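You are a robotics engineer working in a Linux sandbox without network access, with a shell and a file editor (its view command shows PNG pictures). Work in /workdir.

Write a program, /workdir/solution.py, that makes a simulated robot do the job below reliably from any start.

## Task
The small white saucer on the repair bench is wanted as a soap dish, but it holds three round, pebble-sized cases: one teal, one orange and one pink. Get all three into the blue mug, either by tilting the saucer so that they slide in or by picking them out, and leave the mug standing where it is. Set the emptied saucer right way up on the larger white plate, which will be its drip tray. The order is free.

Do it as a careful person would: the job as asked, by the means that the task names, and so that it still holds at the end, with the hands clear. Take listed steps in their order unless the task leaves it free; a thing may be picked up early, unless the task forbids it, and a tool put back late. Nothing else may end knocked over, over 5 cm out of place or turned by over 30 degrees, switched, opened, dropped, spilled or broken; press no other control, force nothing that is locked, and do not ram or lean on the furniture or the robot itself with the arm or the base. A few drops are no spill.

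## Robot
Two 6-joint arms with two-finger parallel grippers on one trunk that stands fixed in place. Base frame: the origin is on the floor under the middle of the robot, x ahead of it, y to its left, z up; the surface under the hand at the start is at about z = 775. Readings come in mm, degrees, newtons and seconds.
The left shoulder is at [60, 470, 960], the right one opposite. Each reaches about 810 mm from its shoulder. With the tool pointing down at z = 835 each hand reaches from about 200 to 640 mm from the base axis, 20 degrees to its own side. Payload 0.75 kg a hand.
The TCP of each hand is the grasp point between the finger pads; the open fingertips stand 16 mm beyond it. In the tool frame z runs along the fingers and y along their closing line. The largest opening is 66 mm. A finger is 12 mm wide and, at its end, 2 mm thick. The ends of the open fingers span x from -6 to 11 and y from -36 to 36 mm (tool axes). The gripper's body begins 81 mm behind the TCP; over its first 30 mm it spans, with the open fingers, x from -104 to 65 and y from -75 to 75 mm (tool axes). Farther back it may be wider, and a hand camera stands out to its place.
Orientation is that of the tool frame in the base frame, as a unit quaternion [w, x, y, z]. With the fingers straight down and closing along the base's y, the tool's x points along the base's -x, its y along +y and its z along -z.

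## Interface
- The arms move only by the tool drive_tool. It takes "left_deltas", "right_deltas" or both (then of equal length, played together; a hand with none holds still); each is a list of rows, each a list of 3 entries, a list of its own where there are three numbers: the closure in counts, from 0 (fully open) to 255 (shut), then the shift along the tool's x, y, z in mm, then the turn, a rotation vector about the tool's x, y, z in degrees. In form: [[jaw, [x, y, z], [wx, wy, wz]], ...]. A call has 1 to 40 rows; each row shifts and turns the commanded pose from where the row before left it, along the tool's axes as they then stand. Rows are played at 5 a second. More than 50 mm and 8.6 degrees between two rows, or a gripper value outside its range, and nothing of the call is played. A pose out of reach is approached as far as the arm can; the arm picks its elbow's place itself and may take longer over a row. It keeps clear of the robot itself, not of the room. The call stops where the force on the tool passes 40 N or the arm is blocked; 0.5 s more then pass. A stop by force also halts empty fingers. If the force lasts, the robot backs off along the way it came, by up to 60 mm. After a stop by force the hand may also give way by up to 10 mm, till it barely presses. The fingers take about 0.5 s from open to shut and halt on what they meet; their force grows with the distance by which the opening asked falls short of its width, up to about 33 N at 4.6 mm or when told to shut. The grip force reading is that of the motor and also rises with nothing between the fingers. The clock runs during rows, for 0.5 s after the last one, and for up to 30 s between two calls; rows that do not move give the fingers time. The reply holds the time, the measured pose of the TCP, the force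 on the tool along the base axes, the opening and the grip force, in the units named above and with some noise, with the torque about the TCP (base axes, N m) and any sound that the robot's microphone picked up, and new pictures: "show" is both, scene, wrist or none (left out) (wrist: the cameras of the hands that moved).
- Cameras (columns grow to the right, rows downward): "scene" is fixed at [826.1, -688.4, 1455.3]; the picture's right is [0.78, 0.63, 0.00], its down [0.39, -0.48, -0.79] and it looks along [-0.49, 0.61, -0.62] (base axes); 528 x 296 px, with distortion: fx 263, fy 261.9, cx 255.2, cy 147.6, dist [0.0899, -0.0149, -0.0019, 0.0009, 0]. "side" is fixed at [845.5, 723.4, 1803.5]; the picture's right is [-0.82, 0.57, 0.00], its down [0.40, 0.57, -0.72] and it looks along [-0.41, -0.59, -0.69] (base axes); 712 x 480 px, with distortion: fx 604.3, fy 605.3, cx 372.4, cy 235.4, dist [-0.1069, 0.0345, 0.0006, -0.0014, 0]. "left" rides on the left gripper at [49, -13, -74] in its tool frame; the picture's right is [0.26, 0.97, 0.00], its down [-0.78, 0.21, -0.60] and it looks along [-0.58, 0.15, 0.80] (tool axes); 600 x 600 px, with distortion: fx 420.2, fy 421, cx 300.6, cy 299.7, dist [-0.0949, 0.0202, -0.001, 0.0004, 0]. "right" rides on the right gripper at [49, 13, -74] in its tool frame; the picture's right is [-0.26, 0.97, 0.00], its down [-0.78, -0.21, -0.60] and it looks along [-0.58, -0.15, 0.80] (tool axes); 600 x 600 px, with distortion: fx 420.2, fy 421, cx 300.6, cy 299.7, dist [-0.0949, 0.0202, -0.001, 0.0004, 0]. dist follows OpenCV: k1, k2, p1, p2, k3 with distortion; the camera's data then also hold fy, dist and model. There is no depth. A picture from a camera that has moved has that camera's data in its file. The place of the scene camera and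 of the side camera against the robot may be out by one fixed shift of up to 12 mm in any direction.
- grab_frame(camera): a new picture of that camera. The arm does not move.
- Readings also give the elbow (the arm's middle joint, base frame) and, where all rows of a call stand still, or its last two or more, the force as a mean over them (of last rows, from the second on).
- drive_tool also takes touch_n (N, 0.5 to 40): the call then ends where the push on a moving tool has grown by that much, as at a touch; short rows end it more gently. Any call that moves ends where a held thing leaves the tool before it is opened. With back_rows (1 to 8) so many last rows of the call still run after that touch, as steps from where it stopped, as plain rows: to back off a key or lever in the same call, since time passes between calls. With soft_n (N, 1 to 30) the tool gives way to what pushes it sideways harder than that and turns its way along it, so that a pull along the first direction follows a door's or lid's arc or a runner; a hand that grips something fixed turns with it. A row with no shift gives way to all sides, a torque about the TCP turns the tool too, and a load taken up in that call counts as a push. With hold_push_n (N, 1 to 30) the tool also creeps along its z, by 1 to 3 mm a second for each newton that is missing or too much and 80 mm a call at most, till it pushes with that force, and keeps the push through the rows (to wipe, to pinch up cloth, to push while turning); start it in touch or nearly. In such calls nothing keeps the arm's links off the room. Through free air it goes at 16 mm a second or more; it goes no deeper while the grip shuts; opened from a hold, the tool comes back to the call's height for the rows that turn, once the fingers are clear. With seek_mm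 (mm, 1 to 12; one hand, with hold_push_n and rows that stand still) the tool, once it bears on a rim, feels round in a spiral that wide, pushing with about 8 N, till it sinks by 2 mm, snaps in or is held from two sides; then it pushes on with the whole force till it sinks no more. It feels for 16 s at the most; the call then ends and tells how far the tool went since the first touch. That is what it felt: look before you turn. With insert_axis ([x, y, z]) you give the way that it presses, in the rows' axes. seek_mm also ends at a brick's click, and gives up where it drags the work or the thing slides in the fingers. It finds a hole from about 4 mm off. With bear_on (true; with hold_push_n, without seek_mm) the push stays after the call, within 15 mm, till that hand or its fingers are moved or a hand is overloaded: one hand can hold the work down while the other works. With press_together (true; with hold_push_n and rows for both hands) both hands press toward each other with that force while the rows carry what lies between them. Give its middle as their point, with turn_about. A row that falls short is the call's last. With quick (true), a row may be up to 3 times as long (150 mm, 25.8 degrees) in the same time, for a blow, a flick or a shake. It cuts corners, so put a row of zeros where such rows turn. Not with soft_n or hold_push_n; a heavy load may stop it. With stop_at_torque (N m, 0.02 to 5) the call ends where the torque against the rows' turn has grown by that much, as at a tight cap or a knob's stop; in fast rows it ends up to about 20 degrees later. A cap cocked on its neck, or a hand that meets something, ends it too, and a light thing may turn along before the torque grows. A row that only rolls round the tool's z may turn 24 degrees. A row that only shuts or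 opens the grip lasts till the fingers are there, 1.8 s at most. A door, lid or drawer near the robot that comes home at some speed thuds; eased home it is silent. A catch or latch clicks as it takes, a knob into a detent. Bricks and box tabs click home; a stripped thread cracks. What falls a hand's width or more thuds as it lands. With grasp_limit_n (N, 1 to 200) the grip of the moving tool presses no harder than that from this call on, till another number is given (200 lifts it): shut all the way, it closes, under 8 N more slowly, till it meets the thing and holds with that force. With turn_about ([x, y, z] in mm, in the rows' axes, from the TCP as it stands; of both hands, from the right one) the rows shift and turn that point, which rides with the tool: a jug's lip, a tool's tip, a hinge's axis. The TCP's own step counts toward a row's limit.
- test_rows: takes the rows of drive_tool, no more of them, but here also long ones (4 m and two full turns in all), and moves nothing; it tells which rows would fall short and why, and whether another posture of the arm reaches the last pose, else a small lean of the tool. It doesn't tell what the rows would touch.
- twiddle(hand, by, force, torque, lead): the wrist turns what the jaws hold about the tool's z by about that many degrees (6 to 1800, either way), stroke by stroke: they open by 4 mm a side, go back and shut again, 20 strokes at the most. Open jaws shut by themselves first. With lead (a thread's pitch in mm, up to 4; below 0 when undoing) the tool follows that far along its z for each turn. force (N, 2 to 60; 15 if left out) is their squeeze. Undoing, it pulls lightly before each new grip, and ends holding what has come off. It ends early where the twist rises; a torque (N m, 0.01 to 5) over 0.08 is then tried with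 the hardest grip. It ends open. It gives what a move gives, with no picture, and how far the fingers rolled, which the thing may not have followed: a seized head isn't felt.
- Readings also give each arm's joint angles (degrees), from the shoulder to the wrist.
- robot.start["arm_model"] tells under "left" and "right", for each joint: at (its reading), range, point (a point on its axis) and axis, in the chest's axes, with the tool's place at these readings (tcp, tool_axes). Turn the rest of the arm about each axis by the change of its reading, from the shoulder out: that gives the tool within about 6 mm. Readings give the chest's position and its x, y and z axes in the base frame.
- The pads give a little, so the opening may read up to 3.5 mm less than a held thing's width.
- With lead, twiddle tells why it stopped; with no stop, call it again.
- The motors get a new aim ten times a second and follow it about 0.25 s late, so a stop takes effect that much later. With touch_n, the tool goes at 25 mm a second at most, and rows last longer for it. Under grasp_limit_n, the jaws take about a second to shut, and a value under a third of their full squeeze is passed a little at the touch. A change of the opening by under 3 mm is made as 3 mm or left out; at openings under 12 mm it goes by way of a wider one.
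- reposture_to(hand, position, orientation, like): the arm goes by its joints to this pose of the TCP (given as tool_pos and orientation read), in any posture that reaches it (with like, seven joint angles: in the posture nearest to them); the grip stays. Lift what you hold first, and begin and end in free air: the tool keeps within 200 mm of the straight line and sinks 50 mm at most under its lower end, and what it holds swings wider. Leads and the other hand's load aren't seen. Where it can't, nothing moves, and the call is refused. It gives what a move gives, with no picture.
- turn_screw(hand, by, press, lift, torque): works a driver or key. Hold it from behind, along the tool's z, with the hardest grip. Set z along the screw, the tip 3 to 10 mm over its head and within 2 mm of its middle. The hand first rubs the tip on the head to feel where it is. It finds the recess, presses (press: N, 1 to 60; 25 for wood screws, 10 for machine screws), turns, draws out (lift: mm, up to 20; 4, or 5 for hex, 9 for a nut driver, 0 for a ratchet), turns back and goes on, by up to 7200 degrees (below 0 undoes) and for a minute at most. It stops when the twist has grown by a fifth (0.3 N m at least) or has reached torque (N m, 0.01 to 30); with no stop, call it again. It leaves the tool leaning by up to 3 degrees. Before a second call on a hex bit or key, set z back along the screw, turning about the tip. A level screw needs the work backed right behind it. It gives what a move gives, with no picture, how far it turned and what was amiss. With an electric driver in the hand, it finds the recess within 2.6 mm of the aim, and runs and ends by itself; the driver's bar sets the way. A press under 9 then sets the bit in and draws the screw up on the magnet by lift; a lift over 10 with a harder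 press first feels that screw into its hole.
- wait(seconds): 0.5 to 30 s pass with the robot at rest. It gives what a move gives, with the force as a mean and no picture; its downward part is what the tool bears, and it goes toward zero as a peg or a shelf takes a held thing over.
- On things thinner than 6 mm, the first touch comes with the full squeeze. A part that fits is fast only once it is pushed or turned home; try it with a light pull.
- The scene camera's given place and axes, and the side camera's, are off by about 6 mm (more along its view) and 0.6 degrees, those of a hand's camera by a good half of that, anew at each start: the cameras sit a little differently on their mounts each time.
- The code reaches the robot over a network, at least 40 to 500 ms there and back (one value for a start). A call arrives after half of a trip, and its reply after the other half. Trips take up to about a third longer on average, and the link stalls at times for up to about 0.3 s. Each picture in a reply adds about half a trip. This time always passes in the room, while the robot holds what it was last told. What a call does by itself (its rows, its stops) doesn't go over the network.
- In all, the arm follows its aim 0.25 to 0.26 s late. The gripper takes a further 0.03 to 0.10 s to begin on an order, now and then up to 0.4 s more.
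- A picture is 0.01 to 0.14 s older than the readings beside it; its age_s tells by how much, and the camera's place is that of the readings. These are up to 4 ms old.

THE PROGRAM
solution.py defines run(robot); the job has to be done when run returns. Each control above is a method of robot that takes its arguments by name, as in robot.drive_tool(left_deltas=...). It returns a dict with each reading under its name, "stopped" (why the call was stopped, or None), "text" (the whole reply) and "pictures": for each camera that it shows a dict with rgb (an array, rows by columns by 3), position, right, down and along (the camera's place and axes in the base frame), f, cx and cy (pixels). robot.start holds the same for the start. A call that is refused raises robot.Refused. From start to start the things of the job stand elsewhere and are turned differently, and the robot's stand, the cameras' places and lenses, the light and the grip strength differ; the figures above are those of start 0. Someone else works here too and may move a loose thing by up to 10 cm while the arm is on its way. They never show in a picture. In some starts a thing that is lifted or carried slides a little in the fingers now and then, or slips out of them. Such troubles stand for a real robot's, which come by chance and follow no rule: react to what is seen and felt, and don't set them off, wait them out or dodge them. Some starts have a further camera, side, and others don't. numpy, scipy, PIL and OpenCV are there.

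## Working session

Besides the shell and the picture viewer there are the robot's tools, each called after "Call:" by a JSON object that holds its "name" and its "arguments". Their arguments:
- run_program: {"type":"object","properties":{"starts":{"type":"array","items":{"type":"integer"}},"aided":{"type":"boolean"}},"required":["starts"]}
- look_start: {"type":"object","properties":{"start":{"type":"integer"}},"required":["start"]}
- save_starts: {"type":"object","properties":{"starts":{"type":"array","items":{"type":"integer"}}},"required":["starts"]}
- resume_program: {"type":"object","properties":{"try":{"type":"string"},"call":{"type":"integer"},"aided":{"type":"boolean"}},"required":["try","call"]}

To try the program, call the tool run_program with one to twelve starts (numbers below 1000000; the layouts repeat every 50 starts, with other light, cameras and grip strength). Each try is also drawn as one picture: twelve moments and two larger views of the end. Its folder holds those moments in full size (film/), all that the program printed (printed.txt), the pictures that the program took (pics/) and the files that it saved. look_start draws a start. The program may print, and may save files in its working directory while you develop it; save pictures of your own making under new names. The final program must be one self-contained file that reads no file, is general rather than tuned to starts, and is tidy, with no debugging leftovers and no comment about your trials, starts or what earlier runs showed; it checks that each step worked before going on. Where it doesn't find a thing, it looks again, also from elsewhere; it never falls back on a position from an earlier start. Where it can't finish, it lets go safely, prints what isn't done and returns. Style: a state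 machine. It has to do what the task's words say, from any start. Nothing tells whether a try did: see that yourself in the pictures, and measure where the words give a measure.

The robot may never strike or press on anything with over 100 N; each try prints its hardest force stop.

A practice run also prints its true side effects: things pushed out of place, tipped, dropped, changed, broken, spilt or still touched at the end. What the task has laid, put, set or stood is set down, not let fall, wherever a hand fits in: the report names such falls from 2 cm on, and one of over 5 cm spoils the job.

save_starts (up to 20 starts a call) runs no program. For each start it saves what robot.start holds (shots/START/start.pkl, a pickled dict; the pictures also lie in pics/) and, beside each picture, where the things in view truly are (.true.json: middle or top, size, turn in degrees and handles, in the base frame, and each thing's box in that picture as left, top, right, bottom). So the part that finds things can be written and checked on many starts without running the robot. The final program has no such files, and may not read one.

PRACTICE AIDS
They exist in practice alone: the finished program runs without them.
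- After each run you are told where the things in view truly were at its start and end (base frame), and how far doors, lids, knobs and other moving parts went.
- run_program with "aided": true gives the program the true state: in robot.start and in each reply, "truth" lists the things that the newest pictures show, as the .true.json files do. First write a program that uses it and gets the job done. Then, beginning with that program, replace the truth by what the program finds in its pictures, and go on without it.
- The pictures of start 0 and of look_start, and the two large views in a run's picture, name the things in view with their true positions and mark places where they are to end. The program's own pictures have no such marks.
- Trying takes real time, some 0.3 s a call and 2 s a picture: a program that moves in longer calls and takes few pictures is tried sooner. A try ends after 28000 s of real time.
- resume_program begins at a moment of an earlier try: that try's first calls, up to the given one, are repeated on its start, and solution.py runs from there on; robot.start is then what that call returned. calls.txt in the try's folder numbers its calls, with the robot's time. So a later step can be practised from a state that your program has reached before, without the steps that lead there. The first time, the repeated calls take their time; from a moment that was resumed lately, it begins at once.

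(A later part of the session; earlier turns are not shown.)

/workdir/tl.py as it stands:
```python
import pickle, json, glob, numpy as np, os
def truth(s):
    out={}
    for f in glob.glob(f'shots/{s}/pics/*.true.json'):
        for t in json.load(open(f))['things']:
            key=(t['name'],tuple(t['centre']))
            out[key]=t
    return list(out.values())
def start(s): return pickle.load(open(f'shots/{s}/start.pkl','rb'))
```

View /workdir/v/scene.png

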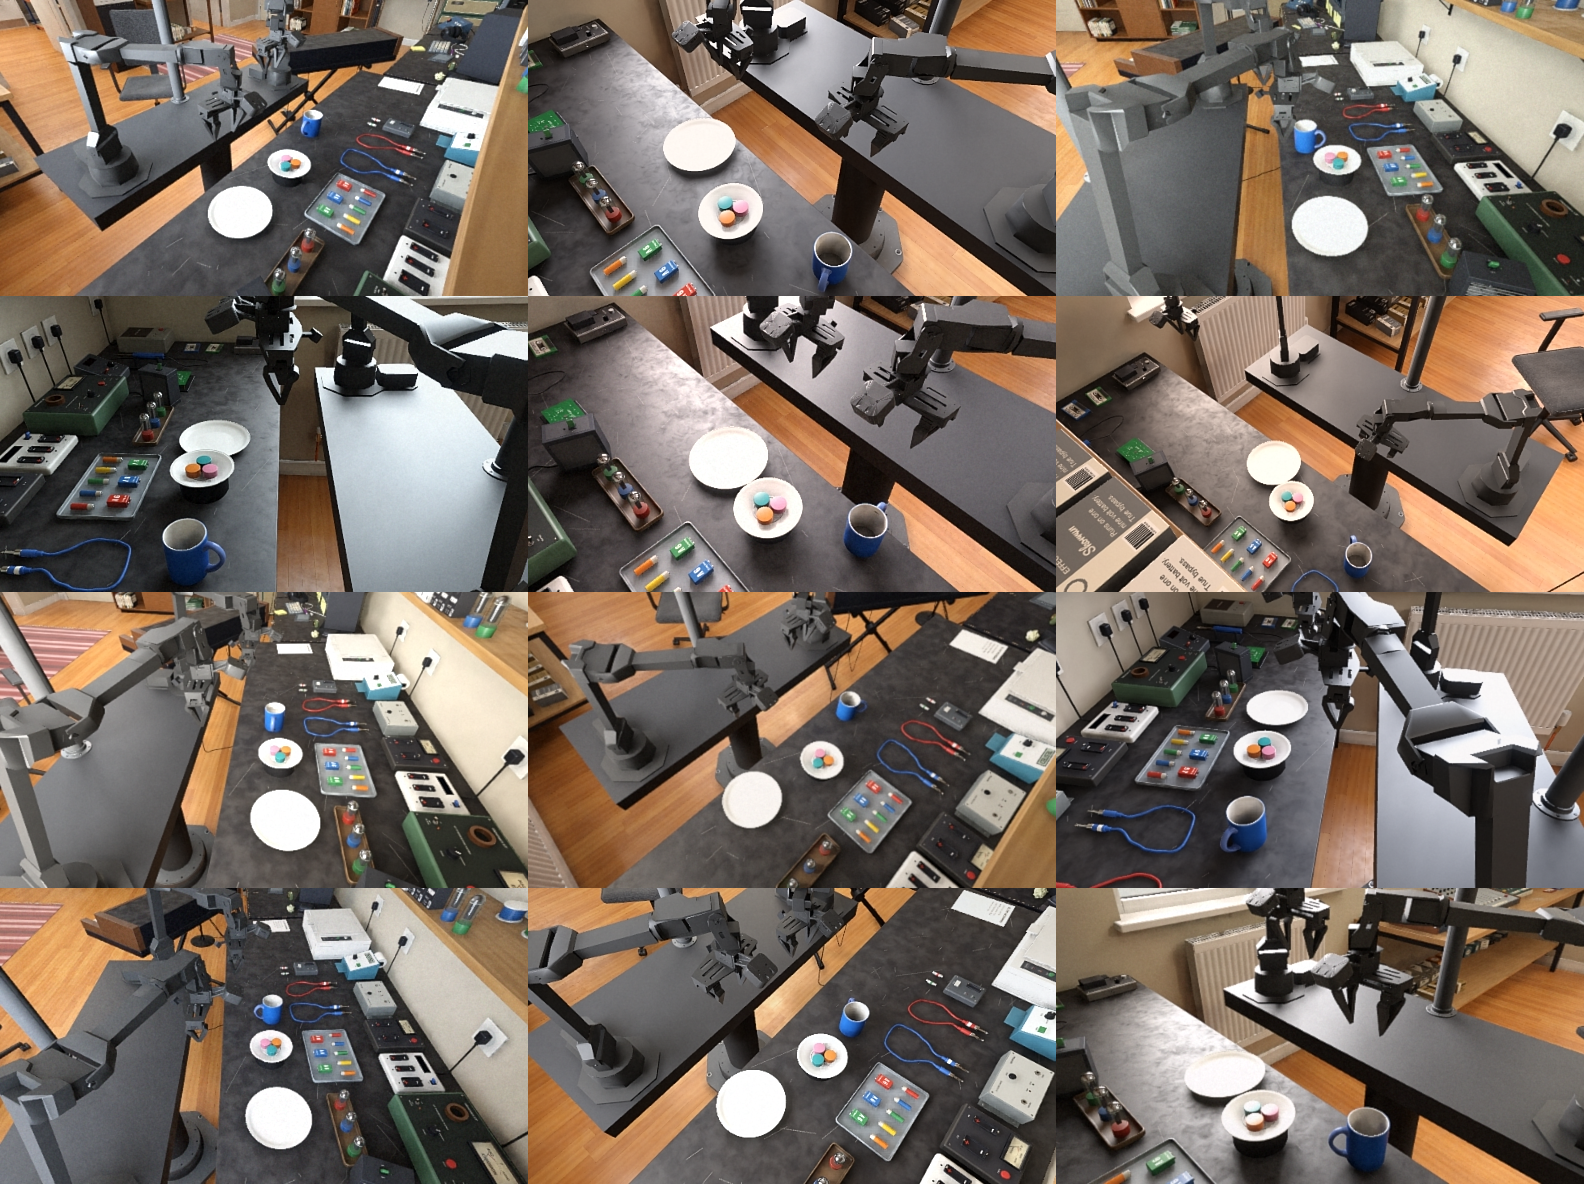

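View /workdir/v/hand.png

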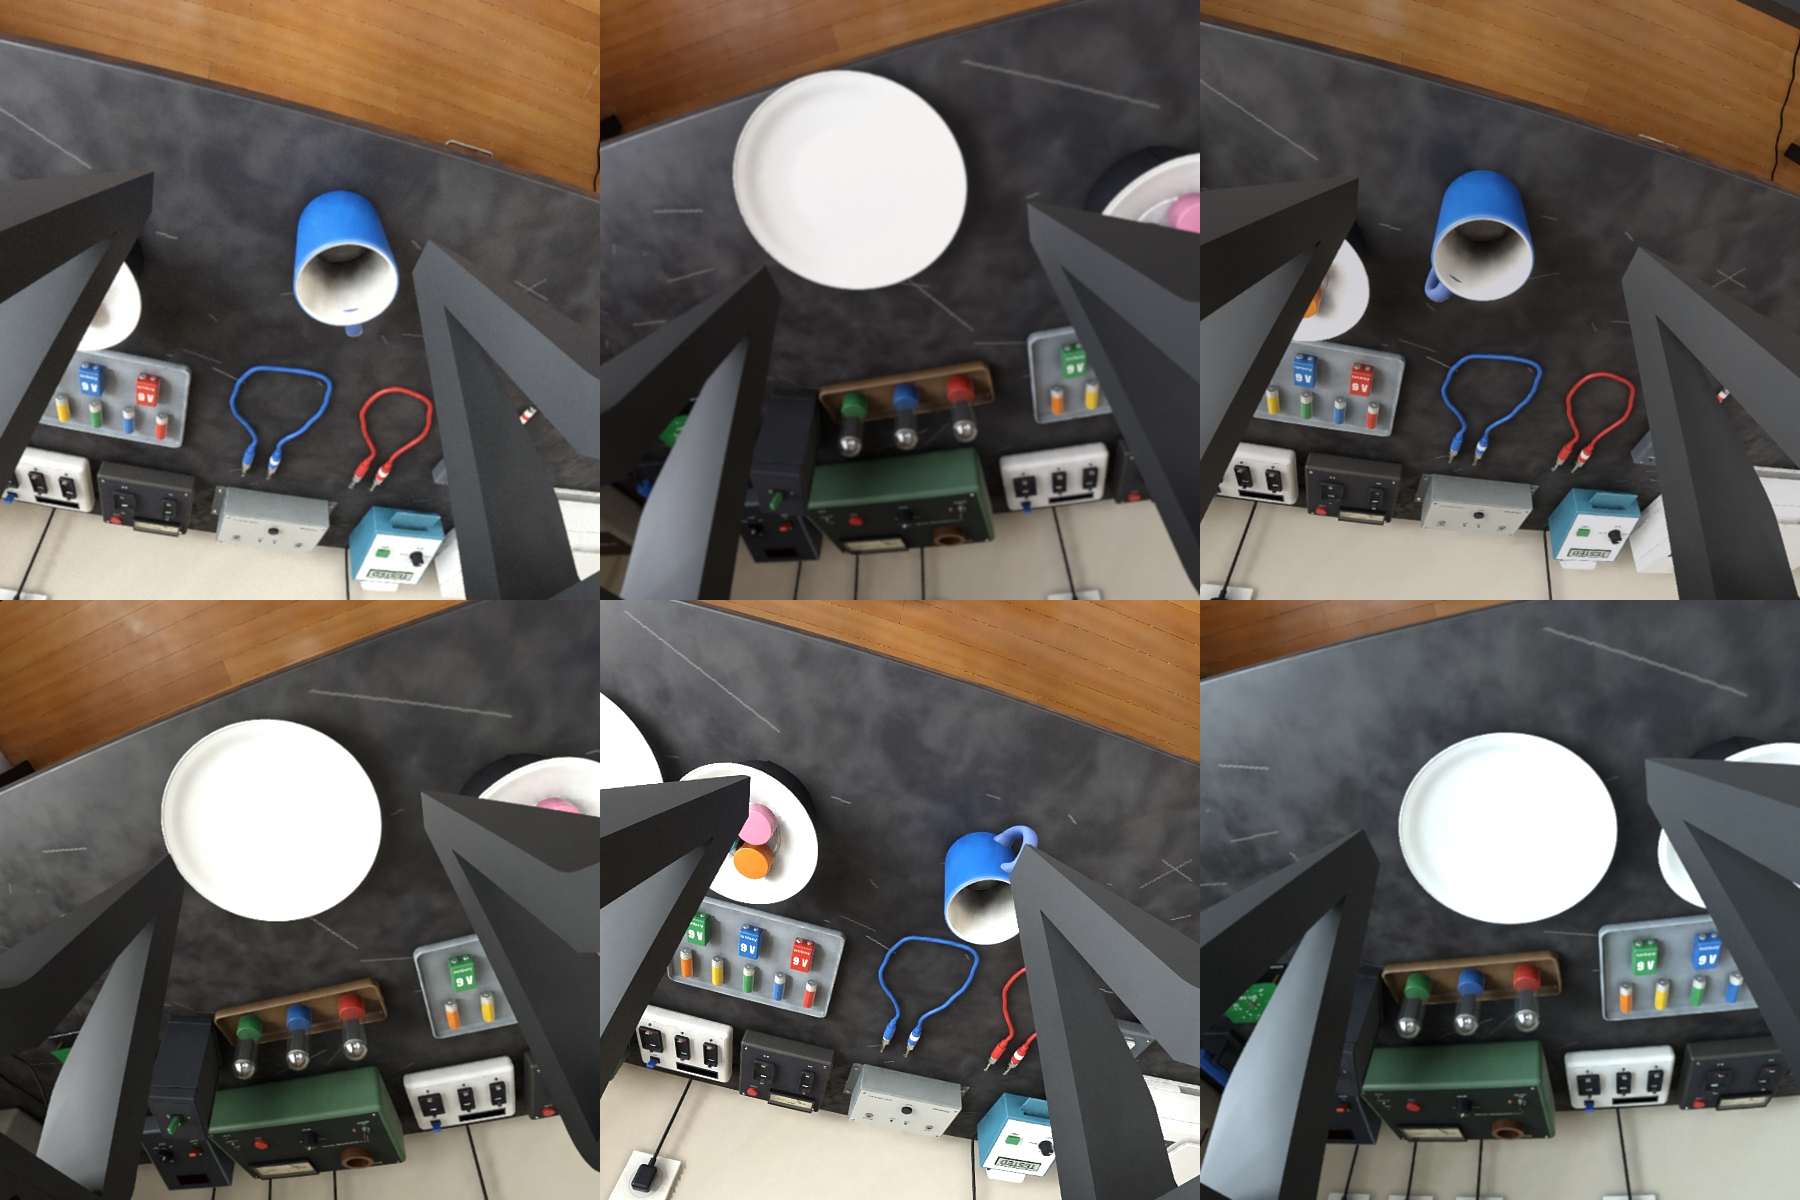

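View /workdir/v/side.png

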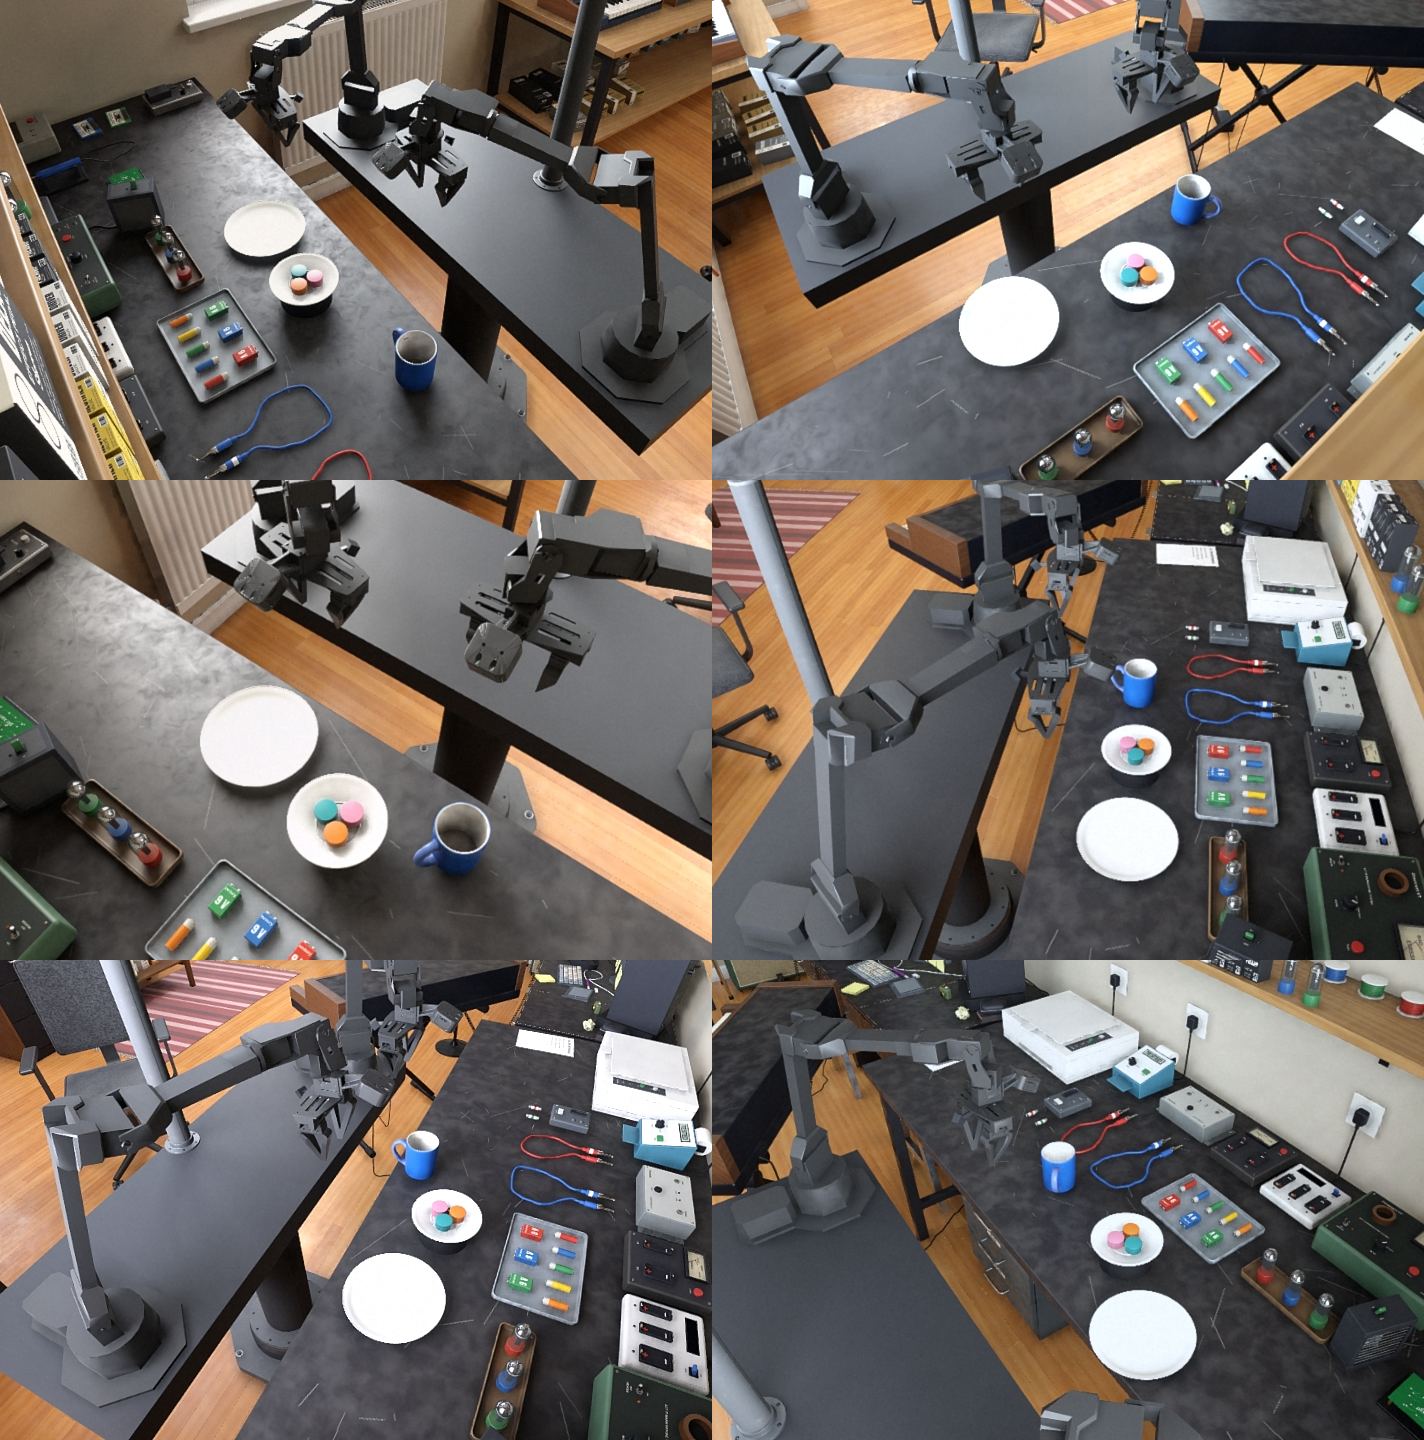

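```bash
cd /workdir; cat > kin.py <<'E'
import numpy as np
from scipy.spatial.transform import Rotation as Rot
def quat2R(q): return Rot.from_quat([q[1],q[2],q[3],q[0]]).as_matrix()
def R2quat(R):
    q=Rot.from_matrix(R).as_quat(); return [q[3],q[0],q[1],q[2]]
def rv(v): return Rot.from_rotvec(v).as_matrix()
def fk(m,q,chest=(0,0,960)):
    R=np.eye(3); t=np.zeros(3)
    for a,p,ax,qi in zip(m['at'],m['point'],m['axis'],q):
        ax=np.array(ax,float)
        if not ax.any(): continue
        Rj=rv(ax/np.linalg.norm(ax)*np.radians(qi-a)); p=np.array(p)
        t=t+R@(p-Rj@p); R=R@Rj
    return R@np.array(m['tcp'])+t+chest, R@np.array(m['tool_axes']).T
E
python3 -c "
from tl import *; from kin import *
m=start(0)['arm_model']
for s in range(1,8):
    st=start(s)
    for h in('left','right'):
        p,R=fk(m[h],st[h+'_joint angles'])
        print(s,h,st[h+'_joint angles'],np.round(p-st[h+'_tool_pos'],1),np.round(np.degrees(Rot.from_matrix(R@quat2R(st[h+'_orientation']).T).as_rotvec()),2))
for h in('left','right'):
  for q in ([0,0,0,90,0,0,0],[0,0,0,0,0,0,0],[0,0,0,90,0,90,0],[10,0,0,90,0,90,0],[0,10,0,90,0,90,0],[0,0,0,90,0,90,10],[0,0,0,90,10,90,0]):
    p,R=fk(m[h],q); print(h,q,p.round(1),R.round(2).T.tolist())
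"

```

```text
1 left [50.7, 10.5, 0.0, 77.4, 0.0, 92.9, 50.6] [-0.1  0.1 -0.4] [ 0.05  0.01 -0.06]
1 right [40.9, 8.4, 0.0, 80.0, 0.1, 92.2, 40.7] [-0.1  0.5 -0.1] [0.02 0.02 0.04]
2 left [59.9, 12.4, 0.0, 70.7, 0.0, 97.6, 59.8] [0.2 0.1 0.4] [ 0.04 -0.15 -0.06]
2 right [50.4, 8.6, 0.0, 79.8, 0.1, 92.2, 50.2] [-0.1 -0.  -0.3] [-0.06  0.07  0.04]
3 left [50.2, 8.7, 0.0, 69.5, 0.0, 102.5, 50.1] [ 0.  -0.3 -0.2] [ 0.08 -0.05 -0.06]
3 right [51.5, 14.8, 0.0, 71.1, 0.1, 94.6, 51.5] [ 0.2  0.  -0. ] [ 0.01 -0.11 -0.04]
4 left [49.8, 5.0, 0.0, 79.9, 0.0, 95.7, 49.8] [ 0.1  0.2 -0. ] [ 0.12 -0.11  0.04]
4 right [60.5, 16.9, 0.0, 68.2, 0.2, 95.6, 60.4] [ 0.1  0.1 -0. ] [-0.06  0.02 -0.04]
5 left [50.9, 11.9, 0.0, 75.5, 0.1, 93.4, 50.8] [-0.1  0.1 -0.3] [0.1  0.09 0.05]
5 right [-42.9, 2.3, 0.0, 90.3, 0.0, 89.5, -42.9] [ 0.4  0.3 -0. ] [ 0.06  0.01 -0.05]
6 left [40.0, 5.2, 0.0, 84.4, 0.0, 91.2, 40.0] [ 0.2  0.1 -0.3] [0.06 0.12 0.04]
6 right [60.0, 12.9, 0.0, 67.2, 0.0, 100.5, 59.9] [-0.3  0.3 -0.1] [-0.07 -0.09  0.05]
7 left [59.5, 8.2, 0.0, 72.5, 0.0, 100.1, 59.5] [ 0.2  0.2 -0.2] [0.12 0.02 0.04]
7 right [50.6, 9.8, 0.0, 78.1, 0.0, 92.7, 50.5] [ 0.3  0.  -0. ] [-0.01 -0.12 -0.06]
left [0, 0, 0, 90, 0, 0, 0] [ 619.3  470.  1260. ] [[0.0, -0.0, -1.0], [0.0, 1.0, -0.0], [1.0, -0.0, 0.0]]
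left [0, 0, 0, 0, 0, 0, 0] [ 119.6  470.  1759.7] [[1.0, -0.0, 0.0], [0.0, 1.0, -0.0], [-0.0, 0.0, 1.0]]
left [0, 0, 0, 90, 0, 90, 0] [ 419.7  470.  1060.2] [[-1.0, -0.0, -0.0], [-0.0, 1.0, -0.0], [0.0, -0.0, -1.0]]
left [10, 0, 0, 90, 0, 90, 0] [ 414.2  407.5 1060.2] [[-0.98, 0.17, -0.0], [0.17, 0.98, -0.0], [0.0, -0.0, -1.0]]
left [0, 10, 0, 90, 0, 90, 0] [431.6 470.  996.2] [[-0.98, -0.0, 0.17], [-0.0, 1.0, 0.0], [-0.17, -0.0, -0.98]]
left [0, 0, 0, 90, 0, 90, 10] [ 419.7  470.  1060.2] [[-0.98, -0.17, -0.0], [-0.17, 0.98, -0.0], [0.0, 0.0, -1.0]]
left [0, 0, 0, 90, 10, 90, 0] [ 419.7  435.3 1063.2] [[-1.0, -0.0, -0.0], [-0.0, 0.98, -0.17], [0.0, -0.17, -0.98]]
right [0, 0, 0, 90, 0, 0, 0] [ 619.4 -470.1 1260. ] [[0.0, 0.0, -1.0], [0.0, 1.0, 0.0], [1.0, -0.0, 0.0]]
right [0, 0, 0, 0, 0, 0, 0] [ 119.5 -470.  1759.8] [[1.0, 0.0, 0.0], [-0.0, 1.0, 0.0], [-0.0, -0.0, 1.0]]
right [0, 0, 0, 90, 0, 90, 0] [ 419.6 -470.1 1060.2] [[-1.0, 0.0, -0.0], [0.0, 1.0, -0.0], [0.0, -0.0, -1.0]]
right [10, 0, 0, 90, 0, 90, 0] [ 414.1 -407.6 1060.2] [[-0.99, -0.17, -0.0], [-0.17, 0.98, -0.0], [0.0, 0.0, -1.0]]
right [0, 10, 0, 90, 0, 90, 0] [ 431.5 -470.1  996.2] [[-0.98, 0.0, 0.17], [0.0, 1.0, -0.0], [-0.17, -0.0, -0.98]]
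right [0, 0, 0, 90, 0, 90, 10] [ 419.6 -470.1 1060.2] [[-0.98, 0.17, -0.0], [0.17, 0.98, -0.0], [0.0, -0.0, -1.0]]
right [0, 0, 0, 90, 10, 90, 0] [ 419.6 -435.4 1063.2] [[-1.0, 0.0, -0.0], [0.0, 0.98, 0.17], [0.0, 0.17, -0.98]]
```

```bash
cd /workdir; python3 -c "
from tl import *
import cv2
ims=[]
for s,c,box in [(2,'side',(270,270,390,390)),(3,'side',(365,230,485,350)),(5,'side',(355,220,475,340)),(0,'side',(245,225,365,345)),(2,'side',(200,195,320,315)),(2,'side',(395,295,515,415))]:
    im=start(s)['pictures'][c]['rgb'][box[1]:box[3],box[0]:box[2]]
    ims.append(cv2.resize(im,None,fx=4,fy=4,interpolation=cv2.INTER_CUBIC))
cv2.imwrite('v/z.png',np.vstack([np.hstack(ims[:3]),np.hstack(ims[3:])])[:,:,::-1])
"
```

```text
(no output)
```

View /workdir/v/z.png

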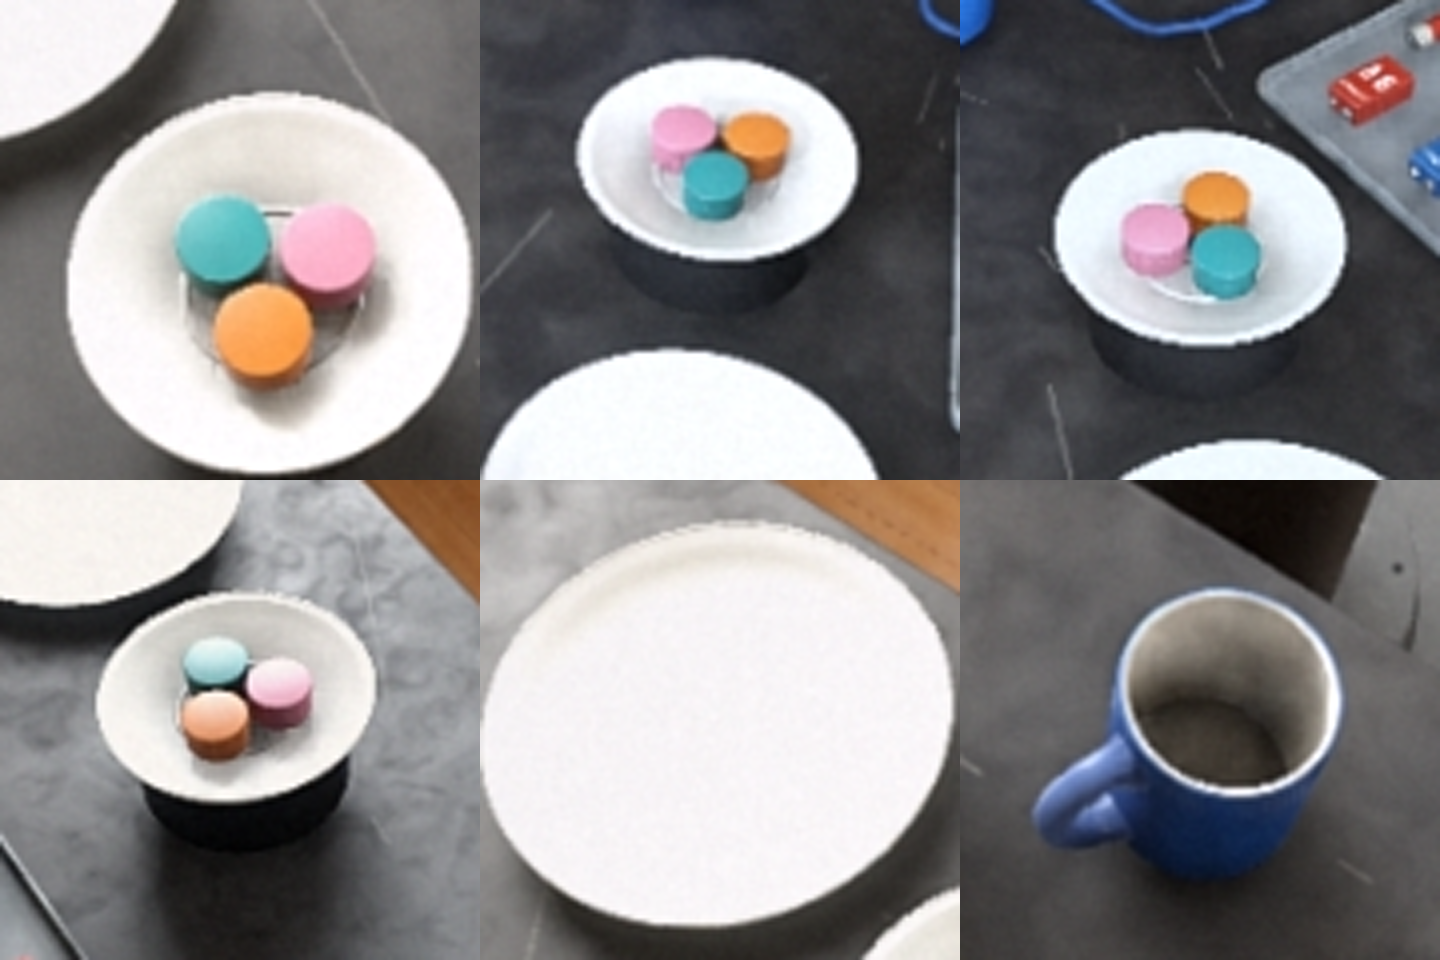

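```bash
cd /workdir; mkdir -p exp; cat > exp/base.py <<'E'
import pickle, time
import numpy as np, cv2
from scipy.spatial.transform import Rotation as Rot
np.set_printoptions(precision=1,suppress=True,linewidth=200)
def quat2R(q): return Rot.from_quat([q[1],q[2],q[3],q[0]]).as_matrix()
def R2quat(R):
    q=Rot.from_matrix(R).as_quat(); return [q[3],q[0],q[1],q[2]]
def rv(v): return Rot.from_rotvec(np.radians(v)).as_matrix()
def lg(R): return np.degrees(Rot.from_matrix(R).as_rotvec())
DOWN=np.diag([-1.,1,-1])
def ori(az,tilt,roll=0): return rv([0,0,az])@rv([0,-tilt,0])@DOWN@rv([0,0,roll])
SH={'left':np.array([60,470,960.]),'right':np.array([60,-470,960.])}
def azim(h,p): return np.degrees(np.arctan2(p[1]-SH[h][1],p[0]-SH[h][0]))
LOG=[]
class Arm:
    def __init__(s,robot,h):
        s.r=robot; s.h=h; s.last=robot.start; s.p=np.array(s.last[h+'_tool_pos']); s.R=quat2R(s.last[h+'_orientation']); s.jaw=0
    def meas(s): return np.array(s.last[s.h+'_tool_pos']),quat2R(s.last[s.h+'_orientation'])
    def rows(s,p,R,jaw,step,turn):
        n=int(max(1,np.ceil(np.linalg.norm(p-s.p)/step),np.ceil(np.linalg.norm(lg(s.R.T@R))/turn)))
        w=lg(s.R.T@R)/n; d=(p-s.p)/n; Rc=s.R; out=[]
        for i in range(n):
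            out.append([jaw,(Rc.T@d).tolist(),w.tolist()]); Rc=Rc@rv(w)
        return out
    def go(s,p=None,R=None,jaw=None,step=30,turn=8,hold=0,tag='',show=None,**kw):
        p=s.p if p is None else np.array(p,float); R=s.R if R is None else R; s.jaw=s.jaw if jaw is None else jaw
        rows=s.rows(p,R,s.jaw,step,turn)+[[s.jaw,[0,0,0],[0,0,0]]]*hold
        while rows:
            a=dict(kw)
            if show and len(rows)<=40: a['show']=show
            s.last=s.r.drive_tool(**{s.h+'_deltas':rows[:40]},**a); rows=rows[40:]
        s.p,s.R=p,R
        s.note(tag)
        return s.last
    def note(s,tag):
        pm,Rm=s.meas(); L=s.last;h=s.h
        print(f"{tag:12s} t={L['time']:.1f} {h} cmd",s.p,'err',pm-s.p,'rot',lg(Rm@s.R.T),'q',np.array(L[h+'_joint angles']),'F',np.array(L[h+'_force']),'w',L[h+'_width'],L[h+'_finger_force'],L['stopped'])
        LOG.append((tag,h,s.p.copy(),s.R.copy(),L))
def save(): pickle.dump(LOG,open('log.pkl','wb'))
def tr(reply,name): return [np.array(t['centre']) for t in reply['truth'] if t['name']==name]
E
cat > exp/e1.py <<'E'
def run(robot):
    L=Arm(robot,'left'); Rr=Arm(robot,'right')
    S=tr(robot.start,'saucer')[0]; M=tr(robot.start,'mug')[0]
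    try:
        Rr.go([300,-400,1080],tag='park')
        print(Rr.last['text'])
        Rr.go(tag='still'); Rr.go(tag='still');
        az=azim('left',S); u=np.array([np.cos(np.radians(az)),np.sin(np.radians(az)),0])
        L.go(S-u*150+[0,0,200],ori(az,0),tag='look0',show='wrist',hold=1)
        print(L.last['text'])
        L.go(tag='still'); L.go(tag='still')
        L.go(S-u*120+[0,0,150],ori(az,0),tag='look1',show='wrist',hold=1)
        for j in (60,120,180,255,0):
            L.go(jaw=j,hold=3,tag=f'jaw{j}',show='wrist')
        L.go(S-u*100+[0,0,120],ori(az,20),tag='look2',show='wrist',hold=1)
        L.go(S-u*60+[0,0,70],ori(az,30),tag='look3',show='wrist',hold=1)
        L.go(S-u*80+[0,0,150],ori(az,30),tag='up',hold=1)
        L.go(None,ori(az,30,90),tag='roll90',show='wrist',hold=1)
        L.go(None,ori(az,30,170),tag='roll170',show='both',hold=1)
        L.go(S-u*40+[0,0,110],ori(az,35,170),tag='look4',show='wrist',hold=1)
        L.go(S-u*20+[0,0,70],ori(az,35,170),tag='look5',show='both',hold=1)
        L.go(S-u*80+[0,0,170],ori(az,30,90),tag='up',hold=1)
        az=azim('left',M); u=np.array([np.cos(np.radians(az)),np.sin(np.radians(az)),0])
        L.go(M-u*60+[0,0,180],ori(az,0),tag='mug0',show='wrist',hold=1)
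        L.go(M-u*20+[0,0,120],ori(az,0),tag='mug1',show='wrist',hold=1)
        L.go(M+[0,0,90],ori(az,0),tag='mug2',show='both',hold=1)
        L.go([300,300,1080],ori(-30,0),tag='park')
        az=azim('right',S); u=np.array([np.cos(np.radians(az)),np.sin(np.radians(az)),0])
        Rr.go(S-u*150+[0,0,200],ori(az,0),tag='rlook0',show='wrist',hold=1)
        Rr.go(S-u*120+[0,0,110],ori(az,30),tag='rlook1',show='wrist',hold=1)
        Rr.go(S-u*130+[0,0,70],ori(az,55),tag='rlook2',show='both',hold=1)
        Rr.go(S-u*110+[0,0,40],ori(az,55),tag='rlook3',show='both',hold=1)
        Rr.go(S-u*130+[0,0,150],ori(az,55),tag='up',hold=1)
    finally: save()
E
cat exp/base.py exp/e1.py > solution.py
```

```text
(no output)
```

Call:
{"name": "run_program", "arguments": {"starts": [2], "aided": true}}

```text
start 2: the program ran to its end; ended at 56 s after 29 calls; force stops 0; side effects: none; picture: runs/003_start2/film.png
truly, at the start (base frame, mm): earplug case middle [480.0, -41.0, 836.0], turned -90.0 degrees; mug middle [414.0, 133.0, 822.0], turned -26.0 degrees; earplug case middle [500.0, -8.0, 836.0], turned -90.0 degrees; earplug case middle [460.0, -8.0, 836.0], turned -90.0 degrees; saucer middle [480.0, -20.0, 830.0], turned -90.0 degrees; side plate middle [420.0, -235.0, 785.0], turned 31.0 degrees; duct tape middle [480.0, -20.0, 799.0], turned -90.0 degrees; valve middle [680.0, -230.0, 820.0], turned -90.0 degrees; nine volt battery middle [662.0, -90.0, 787.0], turned -90.0 degrees
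truly, at the end (base frame, mm): earplug case middle [480.0, -41.0, 836.0], turned -90.0 degrees; mug middle [414.0, 133.0, 822.0], turned -26.0 degrees; earplug case middle [500.0, -8.0, 836.0], turned -90.0 degrees; earplug case middle [460.0, -8.0, 836.0], turned -90.0 degrees; saucer middle [480.0, -20.0, 830.0], turned -90.0 degrees; side plate middle [420.0, -235.0, 785.0], turned 31.0 degrees; duct tape middle [480.0, -20.0, 799.0], turned -90.0 degrees; nine volt battery middle [662.0, -90.0, 787.0], turned -90.0 degrees; nine volt battery middle [662.0, -20.0, 787.0], turned -90.0 degrees; valve middle [680.0, -230.0, 820.0], turned -90.0 degrees; nine volt battery middle [662.0, 50.0, 787.0], turned -90.0 degrees; valve middle [680.0, -300.0, 820.0], turned -90.0 degrees; battery tray middle [700.0, -20.0, 781.0], turned -90.0 degrees; valve tray middle [680.0, -300.0, 783.0], turned -90.0 degrees; aa cell middle [737.0, -110.0, 786.0], turned -90.0 degrees; aa cell middle [737.0, -65.0, 786.0], turned -90.0 degrees
truly, parts that move: fume extractor switch turns from 0 (shut) to 36 (open) degrees: -0 at the start, -0 to -0 on the way, -0 at the end
  0.3 48.1 -0.5] F [-1.   2.2 -8.7] w 65.9 0.1 None
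roll90       t=27.2 left cmd [427.9  40.7 980. ] err [ -0.1   1.4 -12.8] rot [1.  1.1 0.6] q [ 49.4  24.    0.   78.9  -0.2  48.5 -89.4] F [-4.5  6.  -7.6] w 65.9 0.1 None
roll170      t=30.3 left cmd [427.9  40.7 980. ] err [-0.3 -0.  -9.9] rot [ 0.9  0.9 -0.1] q [  49.4   23.9    0.    78.6    0.2   48.6 -170.2] F [-1.9  2.  -5.8] w 65.9 0.0 None
look4        t=31.9 left cmd [454.   10.4 940. ] err [-1.9  2.3  1.4] rot [ 0.2  0.2 -0. ] q [  49.4   29.8    0.    76.6    0.    38.8 -170.1] F [-11.1  14.2  -0.4] w 65.9 0.0 None
look5        t=33.2 left cmd [467.   -4.8 900. ] err [-2.1  1.7  1.4] rot [ 0.4  0.3 -0. ] q [  49.5   36.5    0.    72.9   -0.1   35.9 -170. ] F [-11.7  15.6   0.2] w 65.9 0.1 None
up           t=36.5 left cmd [ 427.9   40.7 1000. ] err [  0.2  -2.8 -14.2] rot [ 1.1  0.9 -0.4] q [ 49.6  23.9   0.   75.5   0.1  52.  -90.3] F [ 11.1 -14.4  -0.9] w 65.9 0.2 None
mug0         t=40.0 left cmd [ 370.5  174.4 1002. ] err [ 2.1 -3.9 -8.7] rot [ 0.6  0.9 -0.5] q [43.7 15.8  0.  81.7  0.1 83.4 -0.4] F [ 14.3 -13.    2.1] w 65.9 0.0 None
mug1         t=41.6 left cmd [399.5 146.8 942. ] err [-2.8  1.1  3.1] rot [-0.   0.3 -0.3] q [43.7 23.5  0.  79.4  0.2 77.4 -0.3] F [-13.2  12.3  -1.4] w 65.9 0.0 None
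mug2         t=43.0 left cmd [414. 133. 912.] err [-2.8  0.6  4.3] rot [-0.   0.3 -0.2] q [43.7 29.   0.  76.   0.2 75.3 -0.3] F [-13.9  12.1  -1.5] w 65.9 0.1 None
park         t=45.7 left cmd [ 300.  300. 1080.] err [ 3.7 -1.8 -2.3] rot [-0.2  0.5 -0.4] q [ 34.9 -11.3   0.   99.1   0.4  92.5   4.4] F [ 9.2 -7.7  5. ] w 65.9 0.0 None
rlook0       t=48.6 right cmd [ 377.7 -129.7 1030. ] err [-1.  -2.2  2.1] rot [ 0.3 -0.1 -0.2] q [46.8 21.   0.  66.6  0.1 92.3  0. ] F [-12.1 -13.3  -7.1] w 65.9 0.0 None
rlook1       t=50.5 right cmd [ 398.1 -107.7  940. ] err [ -0.6   0.4 -11.3] rot [-1.1  1.3 -0. ] q [ 47.   14.2   0.  101.8   0.3  35.7  -0.1] F [10.9 11.5 -1.6] w 65.9 0.1 None
rlook2       t=52.4 right cmd [ 391.3 -115.   900. ] err [1.1 3.3 6.3] rot [ 0.3 -0.2  0.1] q [ 47.1  12.2   0.  125.3  -0.6 -12.9   0.6] F [1.9 1.2 6. ] w 65.9 0.1 None
rlook3       t=53.8 right cmd [ 404.9 -100.4  870. ] err [-1.9 -0.9  3. ] rot [-0.   0.1  0.2] q [ 47.   19.2   0.  122.6  -0.7 -16.6   0.7] F [-6.  -7.   6.1] w 65.9 0.1 None
up           t=55.7 right cmd [ 391.3 -115.   980. ] err [ -0.9  -2.2 -14.3] rot [-1.1  1.1 -0.2] q [ 46.9   3.3   0.  121.6  -2.5   1.6   2.6] F [ 1.7  0.2 -8.8] w 65.9 0.0 None
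```

```bash
cd /workdir; ls runs/003_start2 runs/003_start2/*/; cat runs/003_start2/printed.txt | head -70; cat runs/003_start2/calls.txt | head -8 | cut -c1-300
```

```text
runs/003_start2:
calls.txt
film
film.png
log.pkl
pics
printed.txt
solution.py

runs/003_start2/film/:
00_0s.png
01_7s.png
02_13s.png
03_19s.png
04_27s.png
05_30s.png
06_40s.png
07_43s.png
08_49s.png
09_52s.png
10_54s.png
11_56s.png

runs/003_start2/pics/:
000_left.json
000_left.png
000_right.json
000_right.png
000_scene.json
000_scene.png
000_side.json
000_side.png
004_left.json
004_left.png
008_left.json
008_left.png
009_left.json
009_left.png
010_left.json
010_left.png
012_left.json
012_left.png
013_left.json
013_left.png
014_left.json
014_left.png
016_left.json
016_left.png
017_left.json
017_left.png
019_left.json
019_left.png
021_left.json
021_left.png
021_scene.json
021_scene.png
022_left.json
022_left.png
023_left.json
023_left.png
023_scene.json
023_scene.png
025_left.json
025_left.png
027_left.json
027_left.png
028_left.json
028_left.png
028_scene.json
028_scene.png
030_right.json
030_right.png
032_right.json
032_right.png
033_right.json
033_right.png
033_scene.json
033_scene.png
034_right.json
034_right.png
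034_scene.json
034_scene.png
park         t=2.5 right cmd [ 300. -400. 1080.] err [ 1.6  0.6 -2.9] rot [0.6 0.3 0.1] q [ 16.  -19.8   0.  107.    0.4  93.4  15.8] F [9.3 2.9 3.9] w 65.9 0.0 None
time: 2.5
left_tool_pos: [269.3, 108.2, 1076.1]
left_orientation: [-0.004, 0.0, 1.0, 0.005]
left_force: [-1.2, 0.6, -0.9]
left_moment: [-0.06, -0.13, 0.02]
left_width: 65.9
left_finger_force: 0.0
left_joint angles: [59.9, 12.4, 0.0, 70.7, 0.2, 97.6, 59.8]
left_elbow: [122.1, 364.0, 1240.0]
right_tool_pos: [301.6, -399.4, 1077.1]
right_orientation: [-0.006, -0.002, 1.0, 0.002]
right_force: [9.3, 2.9, 3.9]
right_moment: [0.04, -0.4, -0.03]
right_width: 65.9
right_finger_force: 0.0
right_joint angles: [16.0, -19.8, 0.0, 107.0, 0.4, 93.4, 15.8]
right_elbow: [16.0, -482.9, 1262.0]
right joints allow a turn about the tool's z of: [160.0, -190.0]
chest position: [0.2, 0.1, 960.1]
chest axes: [[1.0, 0.0, 0.0], [0.0, 1.0, 0.0], [0.0, 0.0, 1.0]]
still        t=3.4 right cmd [ 300. -400. 1080.] err [ 1.  -0.2 -3.5] rot [ 0.6  0.5 -0. ] q [ 15.8 -19.9   0.  107.2   0.4  93.5  15.8] F [9.9 3.9 3.1] w 65.9 0.1 None
still        t=4.3 right cmd [ 300. -400. 1080.] err [ 0.8 -0.2 -3.6] rot [ 0.6  0.6 -0.1] q [ 15.8 -19.9   0.  107.2   0.4  93.5  15.8] F [10.5  3.4  4.1] w 65.9 0.0 None
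look0        t=6.6 left cmd [ 382.4   93.9 1030. ] err [-2.3  0.3  3.4] rot [-0.  -0.1  0.1] q [49.6 28.6  0.  54.2  0.  97.2  0.3] F [-16.8  18.2 -10. ] w 65.9 0.1 None
time: 6.6
left_tool_pos: [380.1, 94.2, 1033.4]
left_orientation: [0.001, 0.417, 0.909, 0.0]
left_force: [-16.8, 18.2, -10.0]
left_moment: [-0.33, -0.15, 0.02]
left_width: 65.9
left_finger_force: 0.1
left_joint angles: [49.6, 28.6, 0.0, 54.2, 0.0, 97.2, 0.3]
left_elbow: [186.8, 321.2, 1195.1]
right_tool_pos: [300.5, -400.4, 1076.2]
right_orientation: [-0.008, 0.0, 1.0, 0.002]
right_force: [9.3, 3.7, 2.8]
right_moment: [-0.03, -0.21, -0.03]
right_width: 65.9
right_finger_force: 0.1
right_joint angles: [15.8, -19.9, 0.0, 107.3, 0.4, 93.5, 15.8]
right_elbow: [16.0, -482.9, 1262.0]
left joints allow a turn about the tool's z of: [170.0, -170.0]
chest position: [0.2, 0.1, 960.1]
chest axes: [[1.0, 0.0, 0.0], [0.0, 1.0, 0.0], [0.0, 0.0, 1.0]]
still        t=7.6 left cmd [ 382.4   93.9 1030. ] err [-2.2  0.2  3.5] rot [-0.2 -0.1  0.1] q [49.6 28.6  0.  54.1  0.  97.2  0.3] F [-15.6  17.4  -8.9] w 65.9 0.1 None
still        t=8.5 left cmd [ 382.4   93.9 1030. ] err [-2.   0.2  3.6] rot [-0.2 -0.1  0.1] q [49.6 28.6  0.  54.1  0.  97.2  0.3] F [-14.5  15.2  -8.7] w 65.9 0.0 None
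look1        t=9.8 left cmd [401.9  71.1 980. ] err [-1.8  1.   2.6] rot [0.2 0.3 0.1] q [49.5 36.1  0.  51.   0.  93.3  0.2] F [-17.9  18.2  -5.5] w 65.9 0.2 None
jaw60        t=11.6 left cmd [401.9  71.1 980. ] err [-1.   1.   2.7] rot [0.2 0.1 0.2] q [49.4 36.2  0.  50.9  0.  93.2  0.1] F [-11.4  12.5  -3.3] w 50.0 0.0 None
jaw120       t=13.3 left cmd [401.9  71.1 980. ] err [-0.   0.1  2.5] rot [-0.  -0.1  0.2] q [49.4 36.2  0.  50.9  0.  92.9  0.1] F [-4.4  3.2  1.1] w 34.9 0.1 None
jaw180       t=15.2 left cmd [401.9  71.1 980. ] err [-0.2  0.5  2.5] rot [ 0.   0.  -0.1] q [49.3 36.2  0.  50.8  0.  93.  -0.3] F [-15.4  18.3  -7.1] w 19.1 0.0 None
jaw255       t=16.9 left cmd [401.9  71.1 980. ] err [ 0.9 -0.5  2.2] rot [-0.4 -0.2 -0.1] q [49.3 36.3  0.  50.8  0.  92.6 -0.3] F [ 5.5 -7.7  6. ] w 0.0 19.4 None
jaw0         t=18.9 left cmd [401.9  71.1 980. ] err [0.1 0.9 2.4] rot [ 0.   0.1 -0.1] q [49.3 36.3  0.  50.8  0.  93.  -0.3] F [-15.4  17.1  -7.2] w 65.9 0.0 None
look2        t=20.6 left cmd [414.9  55.9 950. ] err [  0.5  -0.1 -13.8] rot [ 1.3  1.2 -0.2] q [49.3 27.6  0.  76.3  0.1 57.8 -0.3] F [ 15.4 -17.    0.9] w 65.9 0.0 None
look3        t=22.1 left cmd [441.   25.6 900. ] err [ 0.1 -1.   7.2] rot [-0.4 -0.2 -0.3] q [49.4 30.9  0.  80.1  0.3 38.7 -0.5] F [ 3.6 -3.8  6.9] w 65.9 0.1 None
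up           t=23.9 left cmd [427.9  40.7 980. ] err [ -3.    3.4 -21. ] rot [ 1.7  1.5 -0.3] q [49.3 24.2  0.  80.   0.3 48.1 -0.5] F [-1.   2.2 -8.7] w 65.9 0.1 None
roll90       t=27.2 left cmd [427.9  40.7 980. ] err [ -0.1   1.4 -12.8] rot [1.  1.1 0.6] q [ 49.4  24.    0.   78.9  -0.2  48.5 -89.4] F [-4.5  6.  -7.6] w 65.9 0.1 None
roll170      t=30.3 left cmd [427.9  40.7 980. ] err [-0.3 -0.  -9.9] rot [ 0.9  0.9 -0.1] q [  49.4   23.9    0.    78.6    0.2   48.6 -170.2] F [-1.9  2.  -5.8] w 65.9 0.0 None
look4        t=31.9 left cmd [454.   10.4 940. ] err [-1.9  2.3  1.4] rot [ 0.2  0.2 -0. ] q [  49.4   29.8    0.    76.6    0.    38.8 -170.1] F [-11.1  14.2  -0.4] w 65.9 0.0 None
look5        t=33.2 left cmd [467.   -4.8 900. ] err [-2.1  1.7  1.4] rot [ 0.4  0.3 -0. ] q [  49.5   36.5    0.    72.9   -0.1   35.9 -170. ] F [-11.7  15.6   0.2] w 65.9 0.1 None
up           t=36.5 left cmd [ 427.9   40.7 1000. ] err [  0.2  -2.8 -14.2] rot [ 1.1  0.9 -0.4] q [ 49.6  23.9   0.   75.5   0.1  52.  -90.3] F [ 11.1 -14.4  -0.9] w 65.9 0.2 None
mug0         t=40.0 left cmd [ 370.5  174.4 1002. ] err [ 2.1 -3.9 -8.7] rot [ 0.6  0.9 -0.5] q [43.7 15.8  0.  81.7  0.1 83.4 -0.4] F [ 14.3 -13.    2.1] w 65.9 0.0 None
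mug1         t=41.6 left cmd [399.5 146.8 942. ] err [-2.8  1.1  3.1] rot [-0.   0.3 -0.3] q [43.7 23.5  0.  79.4  0.2 77.4 -0.3] F [-13.2  12.3  -1.4] w 65.9 0.0 None
mug2         t=43.0 left cmd [414. 133. 912.] err [-2.8  0.6  4.3] rot [-0.   0.3 -0.2] q [43.7 29.   0.  76.   0.2 75.3 -0.3] F [-13.9  12.1  -1.5] w 65.9 0.1 None
park         t=45.7 left cmd [ 300.  300. 1080.] err [ 3.7 -1.8 -2.3] rot [-0.2  0.5 -0.4] q [ 34.9 -11.3   0.   99.1   0.4  92.5   4.4] F [ 9.2 -7.7  5. ] w 65.9 0.0 None
rlook0       t=48.6 right cmd [ 377.7 -129.7 1030. ] err [-1.  -2.2  2.1] rot [ 0.3 -0.1 -0.2] q [46.8 21.   0.  66.6  0.1 92.3  0. ] F [-12.1 -13.3  -7.1] w 65.9 0.0 None
rlook1       t=50.5 right cmd [ 398.1 -107.7  940. ] err [ -0.6   0.4 -11.3] rot [-1.1  1.3 -0. ] q [ 47.   14.2   0.  101.8   0.3  35.7  -0.1] F [10.9 11.5 -1.6] w 65.9 0.1 None
rlook2       t=52.4 right cmd [ 391.3 -115.   900. ] err [1.1 3.3 6.3] rot [ 0.3 -0.2  0.1] q [ 47.1  12.2   0.  125.3  -0.6 -12.9   0.6] F [1.9 1.2 6. ] w 65.9 0.1 None
rlook3       t=53.8 right cmd [ 404.9 -100.4  870. ] err [-1.9 -0.9  3. ] rot [-0.   0.1  0.2] q [ 47.   19.2   0.  122.6  -0.7 -16.6   0.7] F [-6.  -7.   6.1] w 65.9 0.1 None
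up           t=55.7 right cmd [ 391.3 -115.   980. ] err [ -0.9  -2.2 -14.3] rot [-1.1  1.1 -0.2] q [ 46.9   3.3   0.  121.6  -2.5   1.6   2.6] F [ 1.7  0.2 -8.8] w 65.9 0.0 None
1 2.5 s drive_tool
2 3.4 s drive_tool
3 4.3 s drive_tool
4 6.6 s drive_tool
5 7.6 s drive_tool
6 8.5 s drive_tool
7 9.8 s drive_tool
8 11.6 s drive_tool
```

View /workdir/runs/003_start2/film.png

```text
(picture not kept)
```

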